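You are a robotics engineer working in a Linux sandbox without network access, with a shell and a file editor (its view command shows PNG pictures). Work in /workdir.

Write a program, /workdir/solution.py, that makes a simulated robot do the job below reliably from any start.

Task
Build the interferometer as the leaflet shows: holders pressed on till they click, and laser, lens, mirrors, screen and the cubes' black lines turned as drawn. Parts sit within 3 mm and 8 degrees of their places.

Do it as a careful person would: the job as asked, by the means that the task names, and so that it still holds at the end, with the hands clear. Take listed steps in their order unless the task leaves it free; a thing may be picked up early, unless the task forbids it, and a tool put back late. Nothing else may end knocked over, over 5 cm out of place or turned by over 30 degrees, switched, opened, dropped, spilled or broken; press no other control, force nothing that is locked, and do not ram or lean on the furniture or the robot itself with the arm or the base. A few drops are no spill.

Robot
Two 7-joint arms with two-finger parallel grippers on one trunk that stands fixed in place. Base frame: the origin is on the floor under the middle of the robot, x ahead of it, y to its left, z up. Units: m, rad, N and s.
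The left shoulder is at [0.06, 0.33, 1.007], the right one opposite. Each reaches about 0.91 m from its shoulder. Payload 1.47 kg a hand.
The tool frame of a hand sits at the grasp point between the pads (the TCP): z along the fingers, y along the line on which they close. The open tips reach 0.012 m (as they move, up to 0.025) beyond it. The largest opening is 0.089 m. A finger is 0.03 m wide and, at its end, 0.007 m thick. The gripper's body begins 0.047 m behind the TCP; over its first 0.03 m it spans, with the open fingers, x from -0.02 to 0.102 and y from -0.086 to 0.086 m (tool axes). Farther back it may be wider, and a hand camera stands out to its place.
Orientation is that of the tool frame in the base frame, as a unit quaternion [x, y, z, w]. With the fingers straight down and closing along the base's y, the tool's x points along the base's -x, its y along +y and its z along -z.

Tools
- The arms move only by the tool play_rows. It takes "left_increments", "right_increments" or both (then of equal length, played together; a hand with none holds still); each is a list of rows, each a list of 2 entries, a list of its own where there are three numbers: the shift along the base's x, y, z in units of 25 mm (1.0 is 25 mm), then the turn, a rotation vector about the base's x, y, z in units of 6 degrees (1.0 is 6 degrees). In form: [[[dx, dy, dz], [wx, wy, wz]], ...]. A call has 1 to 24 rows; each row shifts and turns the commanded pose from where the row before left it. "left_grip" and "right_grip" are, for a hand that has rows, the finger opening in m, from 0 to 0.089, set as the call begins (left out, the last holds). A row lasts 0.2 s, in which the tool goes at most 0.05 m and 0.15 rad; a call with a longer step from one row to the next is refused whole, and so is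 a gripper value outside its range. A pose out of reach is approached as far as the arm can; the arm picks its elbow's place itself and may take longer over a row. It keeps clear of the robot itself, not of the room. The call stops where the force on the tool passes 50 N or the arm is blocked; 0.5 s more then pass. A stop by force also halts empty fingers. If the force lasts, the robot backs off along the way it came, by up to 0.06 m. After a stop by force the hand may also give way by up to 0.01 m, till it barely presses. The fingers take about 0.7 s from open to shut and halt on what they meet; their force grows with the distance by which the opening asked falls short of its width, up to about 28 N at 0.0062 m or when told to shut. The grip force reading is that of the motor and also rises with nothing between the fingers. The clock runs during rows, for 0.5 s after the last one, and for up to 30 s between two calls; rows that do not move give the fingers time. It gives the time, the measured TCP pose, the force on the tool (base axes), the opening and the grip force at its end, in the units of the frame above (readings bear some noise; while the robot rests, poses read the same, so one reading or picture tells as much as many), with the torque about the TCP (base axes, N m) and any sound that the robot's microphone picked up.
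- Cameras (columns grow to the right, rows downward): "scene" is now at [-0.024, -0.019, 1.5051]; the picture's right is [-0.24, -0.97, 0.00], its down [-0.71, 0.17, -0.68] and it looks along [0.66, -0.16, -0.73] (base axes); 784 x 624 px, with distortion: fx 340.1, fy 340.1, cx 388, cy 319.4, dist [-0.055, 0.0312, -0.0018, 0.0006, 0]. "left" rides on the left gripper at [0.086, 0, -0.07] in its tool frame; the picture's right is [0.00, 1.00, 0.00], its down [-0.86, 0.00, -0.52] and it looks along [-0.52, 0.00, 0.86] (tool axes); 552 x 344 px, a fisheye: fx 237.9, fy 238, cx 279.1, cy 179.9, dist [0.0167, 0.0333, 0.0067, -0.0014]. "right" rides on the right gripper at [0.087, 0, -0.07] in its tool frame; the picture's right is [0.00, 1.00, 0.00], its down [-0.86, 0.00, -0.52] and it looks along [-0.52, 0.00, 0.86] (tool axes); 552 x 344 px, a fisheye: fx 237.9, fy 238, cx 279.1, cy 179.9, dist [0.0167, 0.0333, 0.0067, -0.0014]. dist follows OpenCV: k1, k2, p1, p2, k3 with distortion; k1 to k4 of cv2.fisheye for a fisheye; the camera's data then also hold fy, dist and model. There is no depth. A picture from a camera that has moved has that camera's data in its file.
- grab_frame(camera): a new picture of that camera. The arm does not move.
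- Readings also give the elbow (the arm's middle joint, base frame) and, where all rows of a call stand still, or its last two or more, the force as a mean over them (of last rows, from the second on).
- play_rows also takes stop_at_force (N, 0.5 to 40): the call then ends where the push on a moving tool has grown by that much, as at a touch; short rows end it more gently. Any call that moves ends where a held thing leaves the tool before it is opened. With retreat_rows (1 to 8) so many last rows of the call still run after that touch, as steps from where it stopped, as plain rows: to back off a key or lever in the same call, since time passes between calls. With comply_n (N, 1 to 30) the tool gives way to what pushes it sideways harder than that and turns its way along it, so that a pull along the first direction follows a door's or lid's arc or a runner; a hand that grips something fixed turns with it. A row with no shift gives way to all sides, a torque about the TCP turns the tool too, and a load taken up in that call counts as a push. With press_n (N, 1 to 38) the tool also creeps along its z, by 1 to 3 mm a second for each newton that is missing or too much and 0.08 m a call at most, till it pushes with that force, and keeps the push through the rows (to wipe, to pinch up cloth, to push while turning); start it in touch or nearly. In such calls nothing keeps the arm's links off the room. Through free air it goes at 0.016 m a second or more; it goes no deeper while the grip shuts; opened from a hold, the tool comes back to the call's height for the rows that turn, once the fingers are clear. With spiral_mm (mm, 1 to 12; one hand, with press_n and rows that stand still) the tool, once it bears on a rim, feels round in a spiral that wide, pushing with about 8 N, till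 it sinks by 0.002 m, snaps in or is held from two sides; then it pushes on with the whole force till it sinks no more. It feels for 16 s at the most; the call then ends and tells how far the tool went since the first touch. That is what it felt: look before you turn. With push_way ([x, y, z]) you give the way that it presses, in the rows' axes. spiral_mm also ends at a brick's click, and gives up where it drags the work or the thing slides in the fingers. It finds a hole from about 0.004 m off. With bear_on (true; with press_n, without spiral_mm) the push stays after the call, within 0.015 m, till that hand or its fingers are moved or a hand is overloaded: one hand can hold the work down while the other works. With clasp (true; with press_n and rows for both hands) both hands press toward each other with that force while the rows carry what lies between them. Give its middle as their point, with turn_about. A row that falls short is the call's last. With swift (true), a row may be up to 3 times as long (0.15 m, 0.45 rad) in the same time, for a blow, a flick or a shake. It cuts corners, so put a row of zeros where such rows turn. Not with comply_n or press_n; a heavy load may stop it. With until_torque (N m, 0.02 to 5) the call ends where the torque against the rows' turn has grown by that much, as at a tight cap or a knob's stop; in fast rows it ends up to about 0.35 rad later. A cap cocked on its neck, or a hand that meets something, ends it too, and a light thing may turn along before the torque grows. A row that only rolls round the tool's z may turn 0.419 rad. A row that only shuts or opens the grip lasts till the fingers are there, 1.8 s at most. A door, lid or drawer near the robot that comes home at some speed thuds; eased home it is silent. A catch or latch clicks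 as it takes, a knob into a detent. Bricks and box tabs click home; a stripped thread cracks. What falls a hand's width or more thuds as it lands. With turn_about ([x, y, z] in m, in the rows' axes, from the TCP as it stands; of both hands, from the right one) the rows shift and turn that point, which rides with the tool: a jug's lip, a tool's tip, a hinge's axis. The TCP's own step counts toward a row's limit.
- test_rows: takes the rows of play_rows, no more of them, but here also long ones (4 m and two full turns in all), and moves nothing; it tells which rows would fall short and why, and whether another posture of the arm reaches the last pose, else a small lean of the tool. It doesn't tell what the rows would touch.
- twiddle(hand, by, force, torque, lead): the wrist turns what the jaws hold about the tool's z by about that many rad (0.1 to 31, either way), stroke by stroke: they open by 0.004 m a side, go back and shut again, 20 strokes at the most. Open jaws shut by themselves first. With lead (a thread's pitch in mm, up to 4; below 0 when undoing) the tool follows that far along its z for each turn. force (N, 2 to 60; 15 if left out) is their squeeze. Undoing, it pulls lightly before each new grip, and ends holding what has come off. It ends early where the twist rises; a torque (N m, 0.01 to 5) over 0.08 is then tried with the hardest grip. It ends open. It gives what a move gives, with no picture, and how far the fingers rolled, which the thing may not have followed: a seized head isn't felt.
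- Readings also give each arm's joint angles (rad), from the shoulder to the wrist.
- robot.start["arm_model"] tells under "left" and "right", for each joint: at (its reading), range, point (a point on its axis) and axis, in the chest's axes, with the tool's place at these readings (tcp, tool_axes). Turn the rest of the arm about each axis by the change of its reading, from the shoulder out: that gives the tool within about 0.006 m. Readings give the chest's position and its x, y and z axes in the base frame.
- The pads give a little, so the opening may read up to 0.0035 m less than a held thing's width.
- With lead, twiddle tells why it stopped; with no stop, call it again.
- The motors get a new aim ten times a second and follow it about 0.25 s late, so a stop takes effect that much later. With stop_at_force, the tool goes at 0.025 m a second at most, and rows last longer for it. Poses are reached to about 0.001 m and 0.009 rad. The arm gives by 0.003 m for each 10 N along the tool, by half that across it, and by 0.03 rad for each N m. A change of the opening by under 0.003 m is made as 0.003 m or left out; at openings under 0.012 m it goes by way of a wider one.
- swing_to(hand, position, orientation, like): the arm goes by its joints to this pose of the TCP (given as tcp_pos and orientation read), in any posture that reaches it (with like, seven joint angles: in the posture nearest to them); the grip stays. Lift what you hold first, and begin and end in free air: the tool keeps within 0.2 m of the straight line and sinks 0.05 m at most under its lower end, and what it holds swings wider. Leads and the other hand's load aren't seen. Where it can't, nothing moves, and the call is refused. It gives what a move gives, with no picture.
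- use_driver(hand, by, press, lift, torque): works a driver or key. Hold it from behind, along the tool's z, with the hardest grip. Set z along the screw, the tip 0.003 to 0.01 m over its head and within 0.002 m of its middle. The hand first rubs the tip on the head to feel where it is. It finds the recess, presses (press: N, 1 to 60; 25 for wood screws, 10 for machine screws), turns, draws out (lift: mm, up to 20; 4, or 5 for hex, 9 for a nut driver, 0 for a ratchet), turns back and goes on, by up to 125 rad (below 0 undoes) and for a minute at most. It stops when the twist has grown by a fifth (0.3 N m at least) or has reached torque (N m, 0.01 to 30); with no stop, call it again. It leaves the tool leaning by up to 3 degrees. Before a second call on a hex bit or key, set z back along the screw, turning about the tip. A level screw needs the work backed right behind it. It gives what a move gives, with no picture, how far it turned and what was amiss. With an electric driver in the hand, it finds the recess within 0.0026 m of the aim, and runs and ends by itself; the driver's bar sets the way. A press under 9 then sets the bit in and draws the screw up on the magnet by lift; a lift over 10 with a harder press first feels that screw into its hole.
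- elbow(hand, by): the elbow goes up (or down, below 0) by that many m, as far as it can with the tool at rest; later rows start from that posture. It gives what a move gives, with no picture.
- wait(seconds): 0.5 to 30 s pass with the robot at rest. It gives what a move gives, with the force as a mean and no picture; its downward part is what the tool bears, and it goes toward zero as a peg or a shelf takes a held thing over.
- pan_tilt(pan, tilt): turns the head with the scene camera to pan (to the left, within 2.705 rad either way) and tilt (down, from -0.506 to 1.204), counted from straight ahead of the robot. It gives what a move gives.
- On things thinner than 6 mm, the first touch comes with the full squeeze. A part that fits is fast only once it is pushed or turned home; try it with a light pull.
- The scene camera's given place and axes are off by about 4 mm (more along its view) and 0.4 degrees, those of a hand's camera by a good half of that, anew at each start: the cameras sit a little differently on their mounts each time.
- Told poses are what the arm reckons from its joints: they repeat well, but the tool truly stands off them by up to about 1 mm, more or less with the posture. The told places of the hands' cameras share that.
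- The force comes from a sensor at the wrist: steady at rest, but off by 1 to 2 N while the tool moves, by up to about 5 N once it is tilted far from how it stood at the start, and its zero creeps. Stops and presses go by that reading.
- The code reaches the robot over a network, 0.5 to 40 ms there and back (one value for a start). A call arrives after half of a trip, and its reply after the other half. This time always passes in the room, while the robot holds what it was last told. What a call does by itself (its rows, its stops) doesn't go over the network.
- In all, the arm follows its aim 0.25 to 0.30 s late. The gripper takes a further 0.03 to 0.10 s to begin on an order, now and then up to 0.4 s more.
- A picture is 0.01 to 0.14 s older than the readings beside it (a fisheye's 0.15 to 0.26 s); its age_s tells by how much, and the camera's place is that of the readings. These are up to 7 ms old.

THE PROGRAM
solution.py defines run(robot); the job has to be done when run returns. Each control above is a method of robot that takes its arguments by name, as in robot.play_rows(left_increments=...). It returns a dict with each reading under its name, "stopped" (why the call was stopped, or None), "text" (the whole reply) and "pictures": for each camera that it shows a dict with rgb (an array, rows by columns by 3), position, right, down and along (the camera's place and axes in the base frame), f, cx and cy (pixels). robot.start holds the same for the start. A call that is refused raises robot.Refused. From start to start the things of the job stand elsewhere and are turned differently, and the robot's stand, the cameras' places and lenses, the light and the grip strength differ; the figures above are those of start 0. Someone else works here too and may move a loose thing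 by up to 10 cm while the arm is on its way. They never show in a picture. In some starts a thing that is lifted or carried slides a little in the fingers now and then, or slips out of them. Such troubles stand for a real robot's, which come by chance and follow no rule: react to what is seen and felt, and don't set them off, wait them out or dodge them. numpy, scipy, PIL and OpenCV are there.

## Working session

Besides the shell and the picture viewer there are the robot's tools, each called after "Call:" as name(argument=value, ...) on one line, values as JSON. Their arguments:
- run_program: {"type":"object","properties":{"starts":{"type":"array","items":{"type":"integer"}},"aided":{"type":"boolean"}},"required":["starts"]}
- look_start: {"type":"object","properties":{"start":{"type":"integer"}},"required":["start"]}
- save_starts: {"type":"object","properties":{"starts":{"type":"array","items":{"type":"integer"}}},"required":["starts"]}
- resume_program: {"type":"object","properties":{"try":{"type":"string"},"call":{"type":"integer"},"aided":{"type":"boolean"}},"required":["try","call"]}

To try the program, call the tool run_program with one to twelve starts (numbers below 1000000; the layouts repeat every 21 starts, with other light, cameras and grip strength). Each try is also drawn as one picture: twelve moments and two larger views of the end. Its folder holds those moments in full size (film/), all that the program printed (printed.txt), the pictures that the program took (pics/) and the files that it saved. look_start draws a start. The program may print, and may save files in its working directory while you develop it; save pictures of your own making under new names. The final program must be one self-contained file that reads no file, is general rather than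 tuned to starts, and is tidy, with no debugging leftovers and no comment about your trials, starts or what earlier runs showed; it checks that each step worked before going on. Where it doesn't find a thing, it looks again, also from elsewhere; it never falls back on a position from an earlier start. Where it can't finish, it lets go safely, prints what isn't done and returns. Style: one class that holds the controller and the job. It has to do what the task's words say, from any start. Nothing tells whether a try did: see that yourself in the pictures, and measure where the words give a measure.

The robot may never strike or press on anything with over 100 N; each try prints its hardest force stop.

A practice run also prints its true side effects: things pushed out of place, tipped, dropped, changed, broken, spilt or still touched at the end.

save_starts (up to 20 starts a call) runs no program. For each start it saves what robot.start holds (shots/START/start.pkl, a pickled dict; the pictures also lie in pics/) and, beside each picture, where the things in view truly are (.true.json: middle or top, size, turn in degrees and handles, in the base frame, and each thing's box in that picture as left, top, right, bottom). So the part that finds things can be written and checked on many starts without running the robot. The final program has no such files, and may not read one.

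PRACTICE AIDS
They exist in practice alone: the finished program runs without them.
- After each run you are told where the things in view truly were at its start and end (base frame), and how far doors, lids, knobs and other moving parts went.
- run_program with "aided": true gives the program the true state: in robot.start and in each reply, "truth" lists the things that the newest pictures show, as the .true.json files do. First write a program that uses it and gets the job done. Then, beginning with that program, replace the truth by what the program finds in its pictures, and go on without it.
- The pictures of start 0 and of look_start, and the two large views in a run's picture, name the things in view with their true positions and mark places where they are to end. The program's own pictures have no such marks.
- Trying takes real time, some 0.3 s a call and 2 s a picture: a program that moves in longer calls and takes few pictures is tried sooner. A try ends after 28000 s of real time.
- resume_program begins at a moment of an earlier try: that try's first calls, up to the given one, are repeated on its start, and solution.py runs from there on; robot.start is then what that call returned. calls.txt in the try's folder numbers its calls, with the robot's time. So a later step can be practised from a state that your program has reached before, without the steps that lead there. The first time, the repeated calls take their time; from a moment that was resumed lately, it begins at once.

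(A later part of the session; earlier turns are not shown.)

```bash
cd /workdir && ls dev | head -200 && cat mk.sh && wc -l dev/p1.py dev/p2.py dev/p2b.py dev/p3.py && grep -n "    def " dev/p3.py
```

```text
brief.py
colours.py
core.py
ds.py
e040.txt
ed.py
final040.py
h_drop.py
h_few.py
h_lean.py
h_mir.py
h_nudge.py
h_post.py
h_pull.py
h_rel.py
h_slides.py
h_slip.py
judge.py
lint.py
mkstate.py
old
old012
p1.py
p2.py
p2b.py
p3.py
restore.py
rp.py
t1.py
t10.py
t100.py
t101.py
t11.py
t12.py
t13.py
t14.py
t15.py
t16.py
t17.py
t18.py
t19.py
t2.py
t20.py
t21.py
t22.py
t23.py
t3.py
t30.py
t31.py
t32.py
t33.py
t34.py
t35.py
t36.py
t4.py
t40.py
t41.py
t42.py
t43.py
t5.py
t50.py
t51.py
t52.py
t53.py
t54.py
t55.py
t56.py
t6.py
t60.py
t61.py
t62.py
t63.py
t64.py
t65.py
t66.py
t7.py
t70.py
t71.py
t72.py
t73.py
t74.py
t75.py
t76.py
t77.py
t78.py
t79.py
t8.py
t80.py
t81.py
t82.py
t83.py
t9.py
t90.py
t91.py
t92.py
t93.py
t94.py
t95.py
t96.py
t97.py
t98.py
t99.py
tail.py
cd /workdir; cat dev/p1.py dev/p2.py dev/p2b.py dev/p3.py > dev/core.py
if [ "$1" = dev ]; then cat dev/core.py dev/tail.py $2 > solution.py; fi
if [ "$1" = final ]; then cp dev/core.py solution.py; fi
   724 dev/p1.py
   286 dev/p2.py
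   157 dev/p2b.py
   974 dev/p3.py
  2141 total
19:    def __init__(self, robot):
39:    def shoulder(self):
42:    def read(self, name):
46:    def play(self, rows, opening=None, **options):
52:    def hand(self):
56:    def force(self):
59:    def bearing(self, place):
62:    def move(self, *goals, stride=0.04, opening=None, touch=None, rests=1):
83:    def go(self, *goals, **how):
91:    def go_exactly(self, goal, tolerance=0.8 * MM, **how):
97:    def set_fingers(self, opening):
100:    def others(self, part=None):
103:    def raised(self, hand, lowest):
109:    def lowest(self, hand):
116:    def clear(self, hand):
120:    def swing_home(self):
128:    def unwind(self):
135:    def use_arm(self, side):
144:    def travel(self, goal, **how):
156:    def ease(self):
164:    def look(self):
178:    def set_board(self, board):
184:    def look_at(self, place, distance=0.27, swing=0.0, slant=False):
186:        def stand(back, lean):
191:        def trouble(option):
202:    def look_around(self, place):
209:    def on_board(self, x, y, z=0.0):
212:    def find_board(self):
221:    def calibrate(self):
247:    def is_on_board(self, points, margin=0.0):
250:    def bench_margin(self, place):
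254:    def floor_under(self, points):
263:    def loose(self, model):
266:    def missing(self, model):
270:    def search(self, model, views):
274:        def allowed(place):
282:    def survey(self, views):
296:    def socket_of(self, part):
301:    def lose(self, part):
306:    def free_sockets(self, model):
311:    def can_rest(self, model, pose):
318:    def match_anyhow(self, model, guesses, views, place, radius):
320:        def rated(pose):
339:    def examine(self, model, guesses, place):
348:    def bench_spots(self, gap, margin):
352:    def find(self, step):
380:    def stack(self, stud):
385:    def undone(self):
388:    def drawn(self, step, spin=0.0):
395:    def obstacles(self, part):
405:    def effort(self, pose, hold, points):
423:    def is_seated(self, pose):
427:    def best_spin(self, step, hold, points):
432:    def easiest(self, holds, start, points, *tolls):
437:    def shortlist(self, holds, start, points, count=16):
440:    def plan_fit(self, step, start, points):
450:    def free_spots(self, points):
462:    def resting_places(self, step, points):
476:    def stopovers(self, holds, goals, points):
483:    def plan(self, step, start, points, most=3):
486:        def moves(rest):
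491:        def whole_way(hold):
505:    def remoteness(self, hold):
509:    def plan_pass(self, part, points):
518:    def plan_drag(self, part, points):
520:        def is_free(shift):
525:        def sweep(hold):
529:        def trouble(hold):
547:    def plans(self, step, part):
563:    def choose(self, step):
565:        def rank(part):
583:    def above(self, part, hand):
588:    def approach(self, step):
616:    def is_gripping(self):
619:    def take(self, part):
639:    def drag(self, part):
653:    def measure_grip(self, view):
660:    def hand_for(self, pose, height=0.0):
664:    def hover(self, pose):
673:    def seat(self, step, spin):
682:    def askew(self, part):
686:    def sees_seat(self, step, view):
698:    def carry(self, step):
711:    def short_of(self, pose):
717:    def touch_down(self, pose):
721:    def bear_down(self, by):
731:    def is_fast(self, pose):
737:    def click_on(self, pose):
747:    def is_in(self, pose):
750:    def sink_in(self, pose):
761:    def ease_off(self, middle):
768:    def has_slid_in(self, pose):
778:    def insert(self, pose):
798:    def centre(self, step, spin):
817:    def release(self, pose):
825:    def set_down(self, step, pose):
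841:    def put_away(self, step):
854:    def check(self, part, step, views):
875:    def leave(self, step, spin):
893:    def build(self, step):
911:    def inspect(self):
920:    def recover(self):
930:    def attempt(self, what, action, *arguments):
939:    def assemble(self):
956:    def prepare(self):
961:    def run(self):
```

```bash
cd /workdir && sed -n 1,165p dev/p3.py
```

```text
# ---------------------------------------------------------------- the job

REST = [[0.0, 0.0, 0.0], [0.0, 0.0, 0.0]]
TOLERANCE = 3 * MM
TRIES = 30  # at most, for one entry of the leaflet
MISSES = 15  # at most, without a good grip between them
STOPOVER_COST = 8
SIDES = 'left', 'right'
PARKING = {'left': (0.33, 0.48, 1.1), 'right': (0.45, -0.6, 1.05)}
HOME = {side: hand_pose((0.66, y, 1.05), 0, 20 * DEG) for side, y in zip(SIDES, (0.27, -0.27))}
OVERVIEW = [(-0.25, 0.02), (-0.03, -0.15), (0.28, -0.08), (0.24, 0.1)]  # in the board's frame


class Builder:
    """Drives the robot and builds the interferometer. A step that fails raises RuntimeError."""

    def __init__(self, robot):
        self.robot = robot
        self.reading = robot.start
        self.shoulders = {side: np.add(robot.start['arm_model'][side]['point'][1],
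                                       robot.start['chest position']) for side in SIDES}
        self.side = 'left'
        self.aim = self.hand()
        self.tare = np.zeros(3)
        self.mount_errors = {side: np.eye(4) for side in SIDES}
        self.level = BENCH_HEIGHT
        self.board = self.bench = None
        self.leaflet = np.zeros((0, 3))
        self.parts, self.sockets, self.lost = [], [], []
        self.held = self.hold = self.grip = self.first_grip = None
        self.misses = 0
        self.chance = np.random.default_rng(0)

    # ------------------------------------------------------------ moving

    @property
    def shoulder(self):
        return self.shoulders[self.side]

    def read(self, name):
        """A reading of the arm that is at work."""
        return np.array(self.reading[f'{self.side}_{name}'])

    def play(self, rows, opening=None, **options):
        options[f'{self.side}_increments'] = rows
        if opening:
            options[f'{self.side}_grip'] = float(min(opening, WIDE_OPEN))
        self.reading = self.robot.play_rows(**options)

    def hand(self):
        turn = Rotation.from_quat(self.read('orientation'))
        return pose_of(self.read('tcp_pos'), turn.as_rotvec())

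    def force(self):
        return self.read('force') - self.tare

    def bearing(self, place):
        return np.arctan2(*(place - self.shoulder)[1::-1])

    def move(self, *goals, stride=0.04, opening=None, touch=None, rests=1):
        """Takes the hand through some poses. Tells whether it got there without a stop."""
        poses = [self.aim]
        for goal in goals:
            for pose in path_between(poses[-1], goal, self.shoulder, stride):
                poses += path_between(poses[-1], within_reach(self.shoulder, pose), self.shoulder,
                                      0.048, 0.145)
            poses.append(poses[-1])
        poses = poses[:-1] + poses[-1:] * rests
        options = {'stop_at_force': touch} if touch else {}
        for first in range(0, len(poses) - 1, 24):
            batch = poses[first:first + 25]
            rows = list(map(row_between, batch, batch[1:]))
            self.play(rows, None if self.held else opening, **options)
            self.aim = batch[-1]
            if self.reading['stopped'] or not (is_near(self.aim, self.hand(), gap=0.015)
                                               or norm(self.force()) > 8):
                self.aim = self.hand()
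                return False
        return True

    def go(self, *goals, **how):
        """A move through free air, which has to arrive."""
        if not self.move(*goals, **how):
            raise RuntimeError(self.reading['stopped'] or 'the arm fell short')
        error = inverse(self.aim) @ self.hand()
        share = 0.5 if norm(error[:3, 3]) < 2.5 * MM else 0.9
        self.aim = self.aim @ pose_of(share * error[:3, 3], share * turn_of(error))

    def go_exactly(self, goal, tolerance=0.8 * MM, **how):
        for _ in range(3):
            error = inverse(goal) @ self.hand()
            if norm(error[:3, 3]) > tolerance or norm(turn_of(error)) > tolerance / 0.1:
                self.go(goal, **how)

    def set_fingers(self, opening):
        self.play([REST] * 3, opening)

    def others(self, part=None):
        return [other for other in self.parts if other is not part and other is not self.held]

    def raised(self, hand, lowest):
        """A pose over the hand's at which something, now at the height `lowest`, clears all."""
        tops = [part.pose[2, 3] + part.kind.height * max(0, part.pose[2, 2])
                for part in self.others()]
        return shifted(hand, max(0, max(tops + [self.level + 0.085]) + 0.015 - lowest) * Z)

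    def lowest(self, hand):
        """The lowest height of the hand at a pose, with what it holds."""
        points = corners_of(hand_boxes(0.03))
        if self.held:
            points = np.vstack([points, put(self.grip, self.held.kind.corners)])
        return put(hand, points)[:, 2].min()

    def clear(self, hand):
        """A pose over the hand's at which the hand and what it holds are above all things."""
        return self.raised(hand, self.lowest(hand))

    def swing_home(self):
        """Swings the arm to a pose high over the table, with its elbow up."""
        home = HOME[self.side]
        self.reading = self.robot.swing_to(
            hand=self.side, position=home[:3, 3].tolist(), like=[0, 0, 0, 1.6, 0, 1.3, 0],
            orientation=Rotation.from_matrix(home[:3, :3]).as_quat().tolist())
        self.aim = self.hand()

    def unwind(self):
        """Gets the arm out of a twisted posture, well above the table."""
        height = HOME[self.side][2, 3]
        self.move(shifted(self.aim, (height - self.aim[2, 3]) * Z), stride=0.025)
        if self.hand()[2, 3] > height - 0.05:
            self.swing_home()

    def use_arm(self, side):
        """Has an arm at work over the table, and the other one parked beside the robot."""
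        if side != self.side:
            place, roll = PARKING[self.side], heading_of(self.aim) - self.bearing(self.aim[:3, 3])
            self.move(self.clear(self.aim), hand_pose(place, self.bearing(place) + roll))
            self.side = side
            self.aim = self.hand()
            self.swing_home()

    def travel(self, goal, **how):
        """Up, across and down to a pose. A hand that leans far straightens up for the way."""
        if not self.held and np.abs(self.read('joint angles'))[[2, 4]].max() > 80 * DEG:
            self.unwind()
        ends = [self.aim, goal]
        way = [self.clear(end) for end in ends]
        if max(end[2, 2] for end in ends) > -np.cos(47 * DEG):
            way[1:1] = [self.clear(hand_pose(end[:3, 3], heading_of(end))) for end in way]
        way = [pose for pose in way if not any(np.allclose(pose, end, atol=MM) for end in ends)]
        self.go(*way, goal, rests=3, **how)
        self.tare = self.read('force')

    def ease(self):
        """Takes the push off the hand, which stays where it is."""
        for _ in range(3):
            if norm(self.force()) > 3:
                self.move(self.hand(), stride=0.006)

    # ------------------------------------------------------------ looking

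    def look(self):
        """A view from where the hand is. It also follows the board, where that shows."""
```

```bash
cd /workdir && sed -n 580,974p dev/p3.py
```

```text
    # ------------------------------------------------------------ handling

    def above(self, part, hand):
        """The pose over a grasp in which the fingers just clear the part."""
        tips = put(hand, corners_of(finger_boxes(self.hold.width)))[:, 2].min()
        return shifted(hand, (points_of([part])[:, 2].max() + 0.018 - tips) * Z)

    def approach(self, step):
        """Chooses a part for a step and a hold, brings the open hand over it and measures it."""
        for _ in range(4):
            part, side, self.hold = self.choose(step)
            model, start, board = step.kind, settled(part), self.board
            self.use_arm(side)
            self.travel(self.above(part, start @ self.hold.hand), opening=self.hold.opening)
            view, guesses, spread = changed(self.look(), colour_weight=0.6), [part.pose], RESTING
            shown = showing(model, start, aimed(view, self.others(part), start[:3, 3]))[2]
            if side == 'left' or shown < 0.3:
                return part
            if model is MIRROR and is_standing(start) and not self.is_on_board(start[:3, 3]):
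                guesses = spun(model, start, (0, 180))
            if model is MOUNT and is_standing(start):
                spread = (6, 6, 0.5, 2, 0.5, 8)
            score, pose = best_of(locate(model, guess, [view], self.others(part), 0.008, 10, spread)
                                  for guess in guesses)
            if (score < (LIKE if self.misses else 1.5 * LIKE)
                    or self.is_seated(start) and not is_near(part.pose, pose, np.inf)):
                break
            part.pose = pose
            if model is HOLDER and abs(start[2, 2]) > 0.99:
                part.pose = shifted(start, (pose - start)[:3, 3])
            if is_near(start, settled(part)) and is_near(board, self.board, gap=0.01):
                return part
        self.lose(part)
        raise RuntimeError('it is not where it was')

    def is_gripping(self):
        return -4 * MM < self.read('width') - self.hold.width < 2.5 * MM

    def take(self, part):
        """Grips a part that lies under the open hand. The pads centre it and turn it square."""
        hand = settled(part) @ self.hold.hand
        self.go_exactly(self.above(part, hand), 2 * MM)
        if self.move(hand, stride=0.005, touch=6):
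            self.go_exactly(hand, 1.2 * MM)
        if norm((self.hand() - hand)[:3, 3]) > 3.5 * MM:
            self.lose(part)
            raise RuntimeError('the fingers met something')
        grip = inverse(self.hand()) @ part.pose
        self.set_fingers(self.hold.width - 0.01)
        if not self.is_gripping():
            self.set_fingers(max(self.hold.opening, self.read('width') + 0.008))
            self.lose(part)
            raise RuntimeError('the grip is not as wide as the part')
        pads = grip @ self.hold.hand @ pose_of(0.012 * Z)
        grip = turned(grip, pads[:3, 3], np.cross(pads[:3, 1], Y))
        self.grip = self.first_grip = shifted(grip, -pads[1, 3] * Y)
        self.held, self.misses = part, 0

    def drag(self, part):
        """Draws a part along the table under the fingertips."""
        hand = part.pose @ self.hold.hand
        shift = (self.hold.stopover - part.pose)[:3, 3] * [1, 1, 0]
        self.go_exactly(self.above(part, hand), 2 * MM)
        self.lose(part)
        if self.move(shifted(hand, -6 * MM * Z), stride=0.003, touch=3):
            raise RuntimeError('it was not felt')
        self.bear_down(4 * MM)
        self.move(shifted(self.aim, shift), stride=0.005, touch=15)
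        self.ease()
        self.go(shifted(self.aim, 0.03 * Z), stride=0.012)
        self.misses += 1

    def measure_grip(self, view):
        """Measures how the held part sits between the fingers."""
        model, taken = self.held.kind, view.hand @ self.first_grip
        view = aimed(view, self.others(), put(taken, model.contact))
        self.held.pose = locate_held(model, taken, self.hold.width, view, 0.3 if self.misses else 1)
        self.grip = inverse(view.hand) @ self.held.pose

    def hand_for(self, pose, height=0.0):
        """The hand's pose that has the held part at some height over a pose."""
        return shifted(pose, height * Z) @ inverse(self.grip)

    def hover(self, pose):
        """Brings the held part over a pose and measures it there. Gives the view."""
        self.travel(self.hand_for(pose, self.held.kind.sink + 0.035), stride=0.03)
        if not self.is_gripping():
            raise RuntimeError('it has slipped out')
        view = self.look()
        self.measure_grip(view)
        return view

    def seat(self, step, spin):
        """The pose in which a step's part goes onto what stands on its stud."""
        goal, below = self.drawn(step, spin), self.stack(step.stud)
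        if len(below) < 2:
            return goal
        post = below[-1]
        place = put(post.pose, post.kind.seat * Z)
        return upright((*place[:2], goal[2, 3]), yaw_of(goal) + self.askew(post))

    def askew(self, part):
        """How far a part is turned from the way that its step has it."""
        return wrap(yaw_of(part.pose) - yaw_of(self.drawn(part.step)), 2 * np.pi / part.kind.ways)

    def sees_seat(self, step, view):
        """Whether a view shows what is to bear the held part. It notes a post that has turned."""
        below = self.stack(step.stud)
        if not below:
            return view.board is not None
        base = below[-1]
        things = self.others(base) + [self.held]
        score, pose = locate(base.kind, base.pose, [view], things, 0.002, 30, SEATED)
        if score > 1.5 * LIKE and base.kind.ways and not is_near(base.pose, pose, 3 * DEG):
            base.pose = pose
        return view.board is not None or score > 1.5 * LIKE

    def carry(self, step):
        """Brings the held part over its place and measures both. Gives the spin to put it in at."""
        for attempt in range(4):
            effort, spin = self.best_spin(step, self.hold, self.obstacles(self.held))
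            if effort == np.inf:
                raise RuntimeError('it cannot be put in as it is held')
            seat = self.seat(step, spin)
            if not self.sees_seat(step, self.hover(seat)) and not attempt:
                self.find_board()
            elif is_near(seat, self.seat(step, spin)):
                return spin
        raise RuntimeError('it keeps moving')

    def short_of(self, pose):
        """How far the held part is above a pose."""
        if not self.is_gripping():
            raise RuntimeError('it has slipped out')
        return (self.hand() - self.hand_for(pose))[2, 3]

    def touch_down(self, pose):
        """Lowers the held part to a pose, or a little past it. Tells whether it met something."""
        return not self.move(self.hand_for(pose, -8 * MM), stride=0.005, touch=4)

    def bear_down(self, by):
        """Pushes the held part down by a step. Tells whether the arm went on unstopped.

        The arm gives under load and would push outward, so the step leans toward the shoulder
        and follows the sideways force.
        """
        down = -Z - 0.3 * unit((self.aim[:3, 3] - self.shoulder) * [1, 1, 0])
        push = by * down + 0.15 * MM * self.force() * [1, 1, 0]
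        return self.move(shifted(self.aim, push), stride=0.004)

    def is_fast(self, pose):
        """Whether the held part is down at a pose and withstands a light pull there."""
        self.ease()
        return self.short_of(pose) < 4 * MM and not self.move(
            shifted(self.hand(), 0.015 * Z), stride=0.003, touch=7)

    def click_on(self, pose):
        """Presses the held holder onto the stud at a pose. Tells whether it clicked, or is fast."""
        self.touch_down(pose)
        unstopped = True
        while 'snap' not in self.reading['text']:
            if not unstopped or self.force()[2] > 43 or self.short_of(pose) < -0.018:
                return self.is_fast(pose)
            unstopped = self.bear_down(7 * MM if self.force()[2] < 25 else 4 * MM)
        return True

    def is_in(self, pose):
        return abs(self.short_of(pose)) < max(0.5 * self.held.kind.sink, 3 * MM)

    def sink_in(self, pose):
        """Lowers the held part into its seat, pushing where it catches. Tells whether it is in."""
        touched = self.touch_down(pose)
        for _ in range(6):
            short = self.short_of(pose)
            if short < 2 * MM or self.force()[2] > 12 or not self.bear_down(5 * MM):
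                break
            if self.short_of(pose) < short - 2 * MM and self.force()[2] < 4:
                self.touch_down(pose)
        return touched and self.is_in(pose)

    def ease_off(self, middle):
        """Eases off a rim. Tells by the torque where the held part bore on it, from its middle."""
        force, torque = self.read('force'), self.read('torque')
        self.ease()
        force, torque = force - self.read('force'), torque - self.read('torque')
        return np.cross(Z, torque - np.cross(middle - self.hand()[:3, 3], force)) / max(force[2], 8)

    def has_slid_in(self, pose):
        """Measures the grip anew. Tells whether the part is in, as it has slid in the fingers."""
        grip = self.grip
        self.measure_grip(self.look())
        if self.is_in(pose):
            return True
        if self.short_of(pose) < 0:  # it cannot be below its seat, so the picture has misled
            self.grip = grip
        return False

    def insert(self, pose):
        """Puts the held part in at a pose. Where it catches, it tries the side that feels free."""
        model, offsets = self.held.kind, lattice(np.arange(-8, 8.1, 0.5), range(-2, 3))
        doubts = np.abs(offsets) @ [0.4, 1, 0]
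        offsets = put(upright(0 * Z, heading_of(self.aim)), offsets * MM)
        self.go(self.hand_for(pose, model.sink + 0.004), stride=0.005, touch=5)
        for _ in range(7):
            offset = offsets[doubts.argmin()]
            goal = shifted(pose, offset)
            self.go_exactly(self.hand_for(goal, model.sink + 0.004), stride=0.01)
            if self.click_on(goal) if model is HOLDER else self.sink_in(goal):
                return
            catch = self.ease_off(put(pose, model.sink * Z))
            doubts += 4 * np.exp(-(norm(offsets - offset) / (1.2 * MM)) ** 2)
            if model is not HOLDER:
                doubts += np.clip(unit(offsets - offset) @ catch / (5 * MM), -1.5, 1.5)
                if self.has_slid_in(goal):
                    return
        raise RuntimeError('it does not go home')

    def centre(self, step, spin):
        """Turns the seated part as drawn, and moves it off the walls of its seat.

        A part that touches a wall springs back when it is let go, and may stay leaning. The screen
        is eased off the floor, so that its foot follows. A mirror is drawn forward a little, which
        rights its mount: that is heavy at the back.
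        """
        if step.kind is SCREEN:
            self.go(shifted(self.hand(), 1.5 * MM * Z), stride=0.006, rests=3)
        pose = self.drawn(step, spin) @ pose_of(-1.2 * MM * Y * (step.kind is MIRROR))
        goal = self.hand_for(pose, self.short_of(pose))
        for _ in range(6):
            self.go(goal, stride=0.006, rests=3)
            error, push = (self.hand() - goal)[:3, 3], self.force() * [1, 1, 0]
            if norm(push) > 1:
                goal = shifted(goal, error + 0.8 * MM * unit(push))
            elif abs(error @ pose[:3, 1]) < 0.45 * MM:
                break

    def release(self, pose):
        """Lets go of the part that rests at a pose, and draws back."""
        part = self.held
        self.ease()
        self.set_fingers(self.hold.opening)
        self.held, part.pose = None, pose
        self.go(self.above(part, self.aim), stride=0.012, rests=3)

    def set_down(self, step, pose):
        """Sets the held part down, on the table or in a socket, to take it anew."""
        part, board = self.held, self.board
        self.hover(pose)
        if not is_near(board, self.board, gap=0.01):
            raise RuntimeError('the board has moved')
        if self.is_on_board(pose[:3, 3]):
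            pose = upright(self.drawn(step)[:3, 3], yaw_of(pose))
        if self.is_seated(pose):
            self.insert(pose)
        else:
            self.go_exactly(self.hand_for(pose, 0.012))
            self.move(self.hand_for(pose, -0.02), stride=0.004, touch=3)
        self.release(pose)
        self.lose(part)

    def put_away(self, step):
        """Sets the held part down: standing or lying if it can be, else just as it hangs."""
        points, plans = self.obstacles(self.held), []
        for goals in self.resting_places(step, points):
            plans += [changed(plan, cost=plan.cost + 5 * (not is_standing(goals[0])))
                      for plan in self.stopovers([self.hold], goals, points)]
        plan = next(by_cost(plans, lambda plan: self.chance.uniform(0, 2 * self.misses)), None)
        if plan and self.misses < 5:
            return self.set_down(step, plan.stopover)
        spot = self.chance.choice(self.free_spots(points)[:3])
        hand = hand_pose(spot, self.bearing(spot), 15 * DEG)
        return self.set_down(step, shifted(hand, (spot[2] - self.lowest(hand)) * Z) @ self.grip)

    def check(self, part, step, views):
        """Books a part if it sits as drawn, by the views or else by a closer look all round."""
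        model, top = step.kind, pose_of(step.kind.height * Z)
        spin = yaw_of(part.pose) - yaw_of(self.drawn(step))
        spin -= wrap(spin, 2 * np.pi / model.ways)
        for closer in (False, True):
            if closer:
                views = self.look_around(put(part.pose, model.middle))
            goal = self.drawn(step, spin)
            score, pose = locate_seated(model, goal, views, self.others(part))
            is_down = score > LIKE and is_near(goal @ top, pose @ top, 5 * DEG)
            if is_down and not model.seat:  # with its height known, its place shows more exactly
                pose = locate(model, goal, views, self.others(part), TOLERANCE, 0)[1]
            if is_down and norm((pose - goal)[:2, 3]) < TOLERANCE:
                part.pose, part.step = pose, step
                return True
        part.pose, part.step = pose, None
        if score < 1.8 * LIKE:
            self.lose(part)
        return False

    def leave(self, step, spin):
        """Lets go of the seated part and checks it.

        A post may tip within its holder's play. The top part is then gripped again and set right.
        """
        part = self.held
        for again in (False, True, True):
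            if again:
                part.step = None
                self.travel(self.above(part, part.pose @ self.hold.hand), opening=self.hold.opening)
                self.take(part)
            self.centre(step, spin)
            self.release(self.drawn(step, spin))
            if not self.check(part, step, [self.look()]):
                raise RuntimeError('it does not sit as drawn')
            if step.kind.seat or norm((part.pose - self.drawn(step))[:2, 3]) < 0.6 * TOLERANCE:
                break

    def build(self, step):
        """Does an entry of the leaflet, or moves its part on toward that."""
        if not self.held:
            part = self.approach(step)
            if not self.hold.width:
                return self.drag(part)
            self.take(part)
            if self.hold.stopover is not None:
                return self.set_down(step, self.hold.stopover)
        elif self.misses > 1:
            return self.put_away(step)
        part, spin = self.held, self.carry(step)
        self.insert(self.seat(step, spin))
        if step.kind is HOLDER:
            part.step = step
            return self.release(self.drawn(step, spin))
        return self.leave(step, spin)

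    def inspect(self):
        """Looks at the top part on each stud. What doesn't sit as drawn is to be done again."""
        views = [self.look_at(self.on_board(x, y, 0.06), 0.19)
                 for x, y in ((-0.07, -0.075), (0.075, -0.06), (0.1, 0.04))]
        for stud in STUDS:
            part = self.stack(stud)[-1]
            nearest = sorted(views, key=lambda view: norm((view.pose - part.pose)[:3, 3]))
            self.check(part, part.step, nearest[:2])

    def recover(self):
        """Gets the hand clear after a mishap."""
        self.ease()
        self.misses += 1
        if self.held and not self.is_gripping():
            self.held.pose = self.hand() @ self.grip
            self.lose(self.held)
            self.held = None
        self.move(self.clear(self.aim), stride=0.012)

    def attempt(self, what, action, *arguments):
        """Does something. Where that goes wrong, it says so, recovers and gives None."""
        try:
            return action(*arguments)
        except (RuntimeError, self.robot.Refused) as trouble:
            print(f'{what}: {trouble}')
            self.recover()
            return None

    def assemble(self):
        """Works through the leaflet in its order, till all is done or one entry keeps failing.

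        An entry that gives trouble waits for the others in its picture, which makes room.
        """
        tries = [0] * len(STEPS)
        while self.undone() and max(tries) < TRIES and self.misses < MISSES:
            if not self.held:
                step = min(self.undone(), key=lambda s: (s.picture, tries[STEPS.index(s)] // 4))
            tries[STEPS.index(step)] += 1
            self.attempt(name_of(step), self.build, step)
            if not self.undone():
                self.attempt('the last look', self.inspect)
        for _ in range(3):
            if self.held:
                self.attempt('letting go', self.put_away, step)

    def prepare(self):
        """Finds the board and the parts. Tells whether there are any."""
        self.survey(self.calibrate())
        return bool(self.parts)

    def run(self):
        if any(self.attempt('the first look', self.prepare) for _ in range(6)):
            self.assemble()
        self.move(shifted(self.clear(self.aim), 0.05 * Z))
        for step in self.undone():
            print('not done:', name_of(step))


def name_of(step):
    return f'the {step.kind.name} for the {step.stud}'


def run(robot):
    Builder(robot).run()
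```

```bash
cd /workdir && sed -n 240,262p dev/p3.py; sed -n 395,582p dev/p3.py; cat dev/tail.py; cat dev/t100.py
```

```text
            raise RuntimeError('the board was not felt where it was seen')
        self.mount_errors['right'], self.board = fit_mount(views, board, felt)
        self.level = self.board[2, 3] - BOARD_THICKNESS
        for view in views:
            view.pose = view.told @ self.mount_errors['right']
        return views

    def is_on_board(self, points, margin=0.0):
        return (np.abs(put(inverse(self.board), points)[..., :2]) < BOARD_SIZE / 2 + margin).all(-1)

    def bench_margin(self, place):
        """How far a place is within the table's edge."""
        return cv2.pointPolygonTest(self.bench, tuple(map(float, place[:2])), True)

    def floor_under(self, points):
        """The height of the table, the board or a rack's plate under some points."""
        floor = BOARD_THICKNESS * self.is_on_board(points)
        for socket in self.sockets:
            local = (points - socket.pose[:3, 3]) @ socket.pose[:3, :2]
            on_plate = (np.abs(local) < -socket.kind.corners[0, :2]).all(-1)
            floor = np.maximum(floor, RACK_FLOOR * on_plate)
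        return self.level + floor

    def obstacles(self, part):
        """Points on all that the hand must keep clear of while it handles a part."""
        rim = np.linspace(-1, 1, 61)[:, None, None] * np.array([X, X, Y, Y]) + [Y, -Y, X, -X]
        edge = put(self.board, rim.reshape(-1, 3) * [*BOARD_SIZE / 2, 0]) - 4 * MM * Z
        racks = points_of(self.sockets)
        racks = racks[racks[:, 2] > self.level + RACK_FLOOR + 3 * MM]
        parts = [changed(other, pose=self.drawn(other.step)) if other.step else other
                 for other in self.others(part)]
        return np.vstack([self.leaflet, edge, racks, points_of(parts)])

    def effort(self, pose, hold, points):
        """How hard it is to have a part at a pose with a hold, and to open the fingers there."""
        hand = pose @ hold.hand
        effort = max(strain(self.shoulder, h) for h in (hand, self.raised(hand, pose[2, 3])))
        if effort == np.inf:
            return effort
        corners = corners_of(hand_boxes(hold.opening))
        heights = put(hand, corners)[:, 2] - self.floor_under(put(hand, corners))
        if (heights < np.where(corners[:, 2] < -0.03, 5 * MM, -MM)).any():
            return np.inf
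        own = norm((points - pose[:3, 3])[:, :2]) < 0.033
        own &= (points[:, 2] < pose[2, 3] + 0.032) & self.is_seated(pose)
        least = 2 * MM / (1 + self.misses)
        if clearance(hand, hold.width, points[own]) < 0.4 * least:
            return np.inf
        gap = clearance(hand, hold.opening, points[~own])
        return np.inf if gap < least else effort + (max(0, 12 * MM - gap) / (4 * MM)) ** 2

    def is_seated(self, pose):
        """Whether a part at a pose stands in a rack or on another part."""
        return is_standing(pose) and pose[2, 3] > self.level + 3 * MM

    def best_spin(self, step, hold, points):
        """Of the turns that look as drawn, the one that is easiest to reach, after its effort."""
        return min((self.effort(self.drawn(step, spin), hold, points), spin)
                   for spin in np.linspace(0, 2 * np.pi, step.kind.ways or 12, endpoint=False))

    def easiest(self, holds, start, points, *tolls):
        """Holds on a part at a pose, the easiest first. After a miss, chance has a say in that."""
        return by_cost(holds, lambda hold: self.chance.uniform(0, self.misses),
                       lambda hold: self.effort(start, hold, points), *tolls)

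    def shortlist(self, holds, start, points, count=16):
        return list(islice(one_of_each_turn(self.easiest(holds, start, points), 'hand'), count))

    def plan_fit(self, step, start, points):
        """The best hold with which a part goes straight to its place, or None."""
        holds = []
        if is_standing(start):
            holds = grasps(step.kind)
        elif step.kind in TOPPLING:
            holds = pinches(step.kind, (start, self.drawn(step)), self.floor_under, exact=True)
        return next(self.easiest(holds, start, points,
                                 lambda hold: self.best_spin(step, hold, points)[0]), None)

    def free_spots(self, points):
        """Places with room around them, off the table's edge and in easy reach, the best first."""
        spots = self.bench_spots(0.02, 0.04)
        spots = spots[~self.is_on_board(spots, 0.04)]
        room = KDTree(np.vstack([points, points_of(self.lost)])[:, :2]).query(spots[:, :2])[0]
        reach = np.maximum(*(norm((spots - self.shoulders[side])[:, :2])
                             for side in ('right', self.side)))
        margins = [self.bench_margin(spot) for spot in spots]
        merit = (np.minimum(room, 0.09) + (room > 0.05) + 0.5 * np.minimum(margins, 0.12)
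                 + (reach < 0.76) - 0.3 * np.abs(reach - 0.52))
        return spread_out(spots[np.argsort(-merit)], 0.08)[:4]

    def resting_places(self, step, points):
        """For each way that a step's part can rest, the poses in which it may be set down."""
        model, spots = step.kind, self.free_spots(points)
        for rest in model.rests:
            places = [shifted(rest, spot - put(rest, model.height / 2 * Z) * [1, 1, 0])
                      for spot in spots]
            angles = range(0, 360, 180 if model is SCREEN and is_standing(rest) else 30)
            if model in TOPPLING and is_standing(rest):
                sockets = sorted(self.free_sockets(model),
                                 key=lambda pose: norm(pose[:3, 3] - self.shoulder))
                places = [self.drawn(step)] + sockets[:3]
            yield [turned(place, put(place, model.height / 2 * Z), angle * DEG * Z)
                   for place in places for angle in angles]

    def stopovers(self, holds, goals, points):
        """For each goal in reach, the best of some holds, with that goal as its stopover."""
        plans = [next(by_cost([changed(hold, stopover=goal) for hold in holds],
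                              lambda hold: self.effort(hold.stopover, hold, points)), None)
                 for goal in goals]
        return list(filter(None, plans))

    def plan(self, step, start, points, most=3):
        """The first hold on a part's best way to its place, with so many stopovers at most."""
        @cache
        def moves(rest):
            holds = pinches(step.kind, (start, goals[rest][0]), self.floor_under,
                            exact=rest == 0 or most < 3)
            return self.stopovers(self.shortlist(holds, start, points), goals[rest], points)

        def whole_way(hold):
            onward = self.plan(step, hold.stopover, points, stops - 1)
            return onward and changed(hold, cost=hold.cost + STOPOVER_COST + onward.cost)

        best = self.plan_fit(step, start, points)
        for stops in range(1, most + 1):
            if not best or best.cost > (stops + 0.2) * 1.5 * STOPOVER_COST:
                goals = list(self.resting_places(step, points))
                rests = range(len(goals) if stops > 1 or step.kind in TOPPLING else 1)
                firsts = one_of_each_turn(by_cost(sum(map(moves, rests), [])), 'stopover')
                ways = islice(filter(None, map(whole_way, firsts)), 12 // stops ** 2)
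                best = next(by_cost(list(filter(None, [best, *ways]))), None)
        return best

    def remoteness(self, hold):
        """A toll on stopovers that are far from the right arm."""
        return 100 * max(0, norm((hold.stopover[:3, 3] - self.shoulders['right'])[:2]) - 0.66)

    def plan_pass(self, part, points):
        """The best hold by which to lay a part, much as it lies now, on a free spot, or None."""
        foot = np.array([*middle_of(part)[:2], points_of([part])[:, 2].min()])
        goals = [turned(shifted(part.pose, spot - foot), spot, angle * DEG * Z)
                 for spot in self.free_spots(points) for angle in range(0, 360, 30)]
        holds = pinches(part.kind, [part.pose], self.floor_under, exact=False)
        holds = self.shortlist(holds, part.pose, points)
        return next(by_cost(self.stopovers(holds, goals, points), self.remoteness), None)

    def plan_drag(self, part, points):
        """The best hold by which to drag a part to where it is easier to take, or None."""
        def is_free(shift):
            moved = own + shift
            return (around.query(moved)[0].min() > gap and self.bench_margin(moved.mean(0)) > margin
                    and (moved[:, 2] - self.floor_under(moved)).min() > sunk)

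        def sweep(hold):
            poses = np.linspace(part.pose, hold.stopover, 12)
            return np.mean([self.effort(pose, hold, points) for pose in poses])

        def trouble(hold):
            goal = hold.stopover
            holds = pinches(part.kind, [goal], self.floor_under, exact=False)
            best = next(self.easiest(holds, goal, points), Record(cost=25))
            return best.cost + 30 * norm((goal - part.pose)[:3, 3])

        own, around = points_of([part]), KDTree(points)
        gap = min(around.query(own)[0].min() - MM, 4 * MM)
        sunk = min((own[:, 2] - self.floor_under(own)).min(), 0) - 2 * MM
        margin = min(self.bench_margin(own.mean(0)), 0.05)
        goals = []
        for angle in np.arange(0, 360, 22.5) * DEG + yaw_of(self.board):
            shifts = np.arange(1, 29)[:, None] * put(upright(0 * Z, angle), 2.5 * MM * X)
            way = list(takewhile(is_free, shifts))
            goals += [shifted(part.pose, shift) for shift in way[7::10]]
        plans = self.stopovers(self.shortlist(touches(part), part.pose, points, 30), goals, points)
        return next(by_cost(plans, self.remoteness, sweep, trouble), None)

    def plans(self, step, part):
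        """The ways to get on with a part, as an arm and a hold or None, the better ones first.

        A part that cannot be taken where it lies, or that keeps eluding the fingers, is passed
        over by the left hand or dragged.
        """
        points, left = self.obstacles(part), copy(self)
        left.side = 'left'
        if self.misses % 5 != 3 or self.is_seated(part.pose):
            yield 'right', self.plan(step, settled(part), points)
        if not self.is_seated(part.pose):
            yield 'left', left.plan_pass(part, points)
            yield 'right', self.plan_drag(part, points)
            yield 'left', left.plan_drag(part, points)
        yield 'right', self.misses > 3 and self.plan_pass(part, points)

    def choose(self, step):
        """The part for a step, its arm and its hold: one on the board, else the farthest ready."""
        def rank(part):
            place, points = middle_of(part), self.obstacles(part)
            ready = is_standing(part.pose) and self.plan_fit(step, settled(part), points)
            return not self.is_on_board(place), not ready, -norm((place - self.shoulder)[:2])

        self.use_arm('right')
        if self.missing(step.kind):
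            self.find(step)
        for part in sorted(self.loose(step.kind), key=rank):
            for side, hold in self.plans(step, part):
                if hold:
                    return part, side, hold
        for part in self.loose(step.kind):
            self.lose(part)
        raise RuntimeError('none was found that can be taken')

    # ------------------------------------------------------------ handling



# ---- development tail
import pickle, time, os, traceback
from copy import deepcopy
LOG = open('log.txt', 'w')
LOOKS = []
def log(*a):
    LOG.write(' '.join(str(x) for x in a) + '\n'); LOG.flush()
def fmt(p): return '(%.1f %.1f %.1f | %.1f %.1f %.1f)' % (*p[:3, 3] / MM, *turn_of(p) / DEG)
def fl(v, n=1): return '[' + ' '.join('%.*f' % (n, x) for x in v) + ']'
def snapshot(b):
    d = {k: deepcopy(v) for k, v in vars(b).items() if k not in ('robot', 'reading', 'parts', 'held', 'leaflet', 'sockets', 'lost') and not callable(v)}
    d['parts'] = [dict(vars(p), kind=p.kind.name, held=p is b.held, step=None if p.step is None else STEPS.index(p.step)) for p in b.parts]
    d['sockets'] = [(next(n for n in SOCKETS if SOCKETS[n] is s.kind), s.pose) for s in b.sockets]
    d['lost'] = [(p.kind.name, p.pose) for p in b.lost]
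    return d
class Spy:
    def __init__(s, robot): s.r = robot; s.start = robot.start; s.Refused = robot.Refused; s.n = 0; s.truth = None
    def __getattr__(s, name):
        def call(**kw):
            r = getattr(s.r, name)(**kw); s.n += 1; b = s.b
            if name == 'grab_frame':
                LOOKS.append(dict(snapshot(b), call=s.n, hand=b.hand(), opening=b.read('width'), mount_error=b.mount_errors[b.side], truth=r.get('truth'), step=STEP[0], phase=STEP[1]))
                s.truth = r.get('truth')
                log('  #%d look %d' % (s.n, len(LOOKS) - 1))
            elif 'right_tcp_pos' in r:
                extra = [l for l in r['text'].split('\n') if not l.startswith(('left', 'right', 'chest', 'head', 'time', 'truth', 'stops so'))]
                r0 = r; r = {k.replace(b.side, 'right'): v for k, v in r.items() if b.side == 'right' or not k.startswith('right')}; e = np.array(r['right_tcp_pos']) - b.aim[:3, 3]
                log('  #%d t%.0f' % (s.n, r['time_s']), len(kw.get(b.side + '_increments', [])), fl(np.array(r['right_tcp_pos']) / MM), 'e', fl(e / MM), 'F', fl(r['right_force']), 'M', fl(r['right_torque'], 2), 'w%.1f' % (r['right_width'] / MM), 'T' if 'stop_at_force' in kw else '', 'Q', fl(np.degrees(r['right_joint angles']), 0), ' '.join(extra).replace('(right hand): the force on the tool changed by as much as was asked', 'TOUCH').split('; the commanded')[0][:200], 'SNAP' if 'snap' in r['text'] else '', 'THUD' if 'thud' in r['text'] else '', 'LEFT' if b.side == 'left' else ''); r = r0
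            return r
        return call
STEP = ['', '']
_locate = locate
def locate(model, pose, views, *a, **k):
    s, p = _locate(model, pose, views, *a, **k)
    if STEP[1] not in ('survey', 'find'): log('    locate', model.name, '%.2f' % s, fmt(inverse(pose) @ p))
    return s, p
def traced(name):
    f = getattr(Builder, name)
    def g(self, *a, **k):
        if name == 'build': STEP[0] = a[0].kind.name + '@' + a[0].stud; log('==', STEP[0])
        elif name == 'inspect': STEP[0] = 'inspect'; log('== inspect')
        elif name not in ('measure_grip', 'set_board', 'match_anyhow'): log('-', name); STEP[1] = name
        grip, board = self.grip, self.board
        try: r = f(self, *a, **k)
        except RuntimeError as e:
            if name in ('build', 'calibrate', 'inspect', 'put_away'): log('!!', STEP, e)
            raise
        if name == 'measure_grip': log('    grip change', fl(turn_of(self.grip @ inverse(grip)) / DEG), 'contact', fl((put(self.grip, self.held.kind.contact) - put(grip, self.held.kind.contact)) / MM))
        if name == 'set_board' and board is not None: log('    board', fmt(inverse(board) @ self.board))
        if name == 'approach': log('    plan lean %.0f width %.1f cost %.1f' % (np.degrees(np.arccos(-(settled(r) @ self.hold.hand)[2, 2])), self.hold.width / MM, self.hold.cost), '' if self.hold.stopover is None else 'STOPOVER %s w%.0f %s up %s' % (self.side, self.hold.width / MM, fl(self.hold.stopover[:3, 3] / MM, 0), fl(self.hold.stopover[2, :3], 1)))
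        if name == 'calibrate': log('    mount', fmt(self.mount_errors['right']), 'board', fmt(self.board))
        if name == 'survey': log('    parts', len(self.parts))
        if name == 'match_anyhow': log('    anyhow %.2f' % r[0], '' if r[1] is None else 'at %s up %s' % (fl(put(r[1], a[0].middle) / MM, 0), fl(r[1][2, :3], 2)))
        if name == 'find':
            STEP[1] = 'approach'; p = self.parts[-1]
            log('    found', 'NOTHING' if self.missing(a[0].kind) else 'at %s up %s' % (fl(put(p.pose, p.kind.middle) / MM, 0), fl(p.pose[2, :3], 2)))
        return r
    setattr(Builder, name, g)
for _n in 'build approach take drag carry insert centre release check measure_grip set_board calibrate survey recover find match_anyhow set_down put_away inspect'.split():
    traced(_n)
def run(robot):
    spy = Spy(robot); b = spy.b = Builder(spy); t = time.time()
    try: harness(b) if 'harness' in globals() else b.run()
    except Exception: log(traceback.format_exc()); print(traceback.format_exc()[-200:])
    pickle.dump(dict(looks=LOOKS, leaflet=b.leaflet), open('looks.pkl', 'wb'))
    print('real %.0f s, cpu %.0f s, calls %d' % (time.time() - t, time.process_time(), spy.n))
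import sys; sys.path.insert(0,'/workdir/dev')
from t98 import *
def views_of(d,pick):
    D=pickle.load(open(d+'/looks.pkl','rb')); L=D['looks']
    files=sorted(glob.glob(d+'/pics/*right.png'),key=lambda f:int(f.split('/')[-1].split('_')[0]))[1:]
    L=[l for l in L if l['side']=='right']; V=[]
    for l,f in zip(L,files):
        if pick(l):
            p=loadpic(f); v=make_view(p,l['hand'],l['opening'],l['mount_error']); B=upright((*l['board'][:2,3],l['level']+BOARD_THICKNESS),yaw_of(l['board']))
            v.board=fit_board(v,B); v.l=l; v.rgb=p['rgb']
            if v.board is not None: V.append(v)
    return V
def one(d):
    V=views_of(d,lambda l:l['phase']=='carry' and l['step'].split('@')[0] in [k.name for k in POSTS]+['holder'])
    out=[]; B=upright(V[-1].board[:3,3],yaw_of(V[-1].board)); K={k.name:k for k in KINDS}
    for v in V: v.pose=B@inverse(v.board)@v.pose
    for i,stud in enumerate(STUDS):
        g=B@pose_of((*np.multiply(STUDS[stud],MM),0)); vs=[]
        for v in V:
            ps=v.l['parts']
            if not any(p['step']==i for p in ps): continue
            things=[Record(kind=K[p['kind']],pose=v.hand@v.l['grip'] if p['held'] else p['pose']) for p in ps if p['step']!=i]
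            a=aimed(v,things,g[:3,3]+0.02*Z)
            if showing(HOLDER,g,a)[2]>0.4: vs.append(a)
        p=fit_part(HOLDER,g,vs,(3,3,1,3,3,0.01)); e=inverse(g)@p
        out.append(f'{stud[:4]} f{e[0,3]/MM:+.1f},{e[1,3]/MM:+.1f} t{put(e,0.043*Z)[0]/MM:+.1f},{put(e,0.043*Z)[1]/MM:+.1f}')
    return d[-3:]+' '+' | '.join(out)
if __name__=='__main__':
    print('\n'.join(Pool(4).map(one,sorted(glob.glob(f'/workdir/runs/{sys.argv[1]}_start*')))))
```

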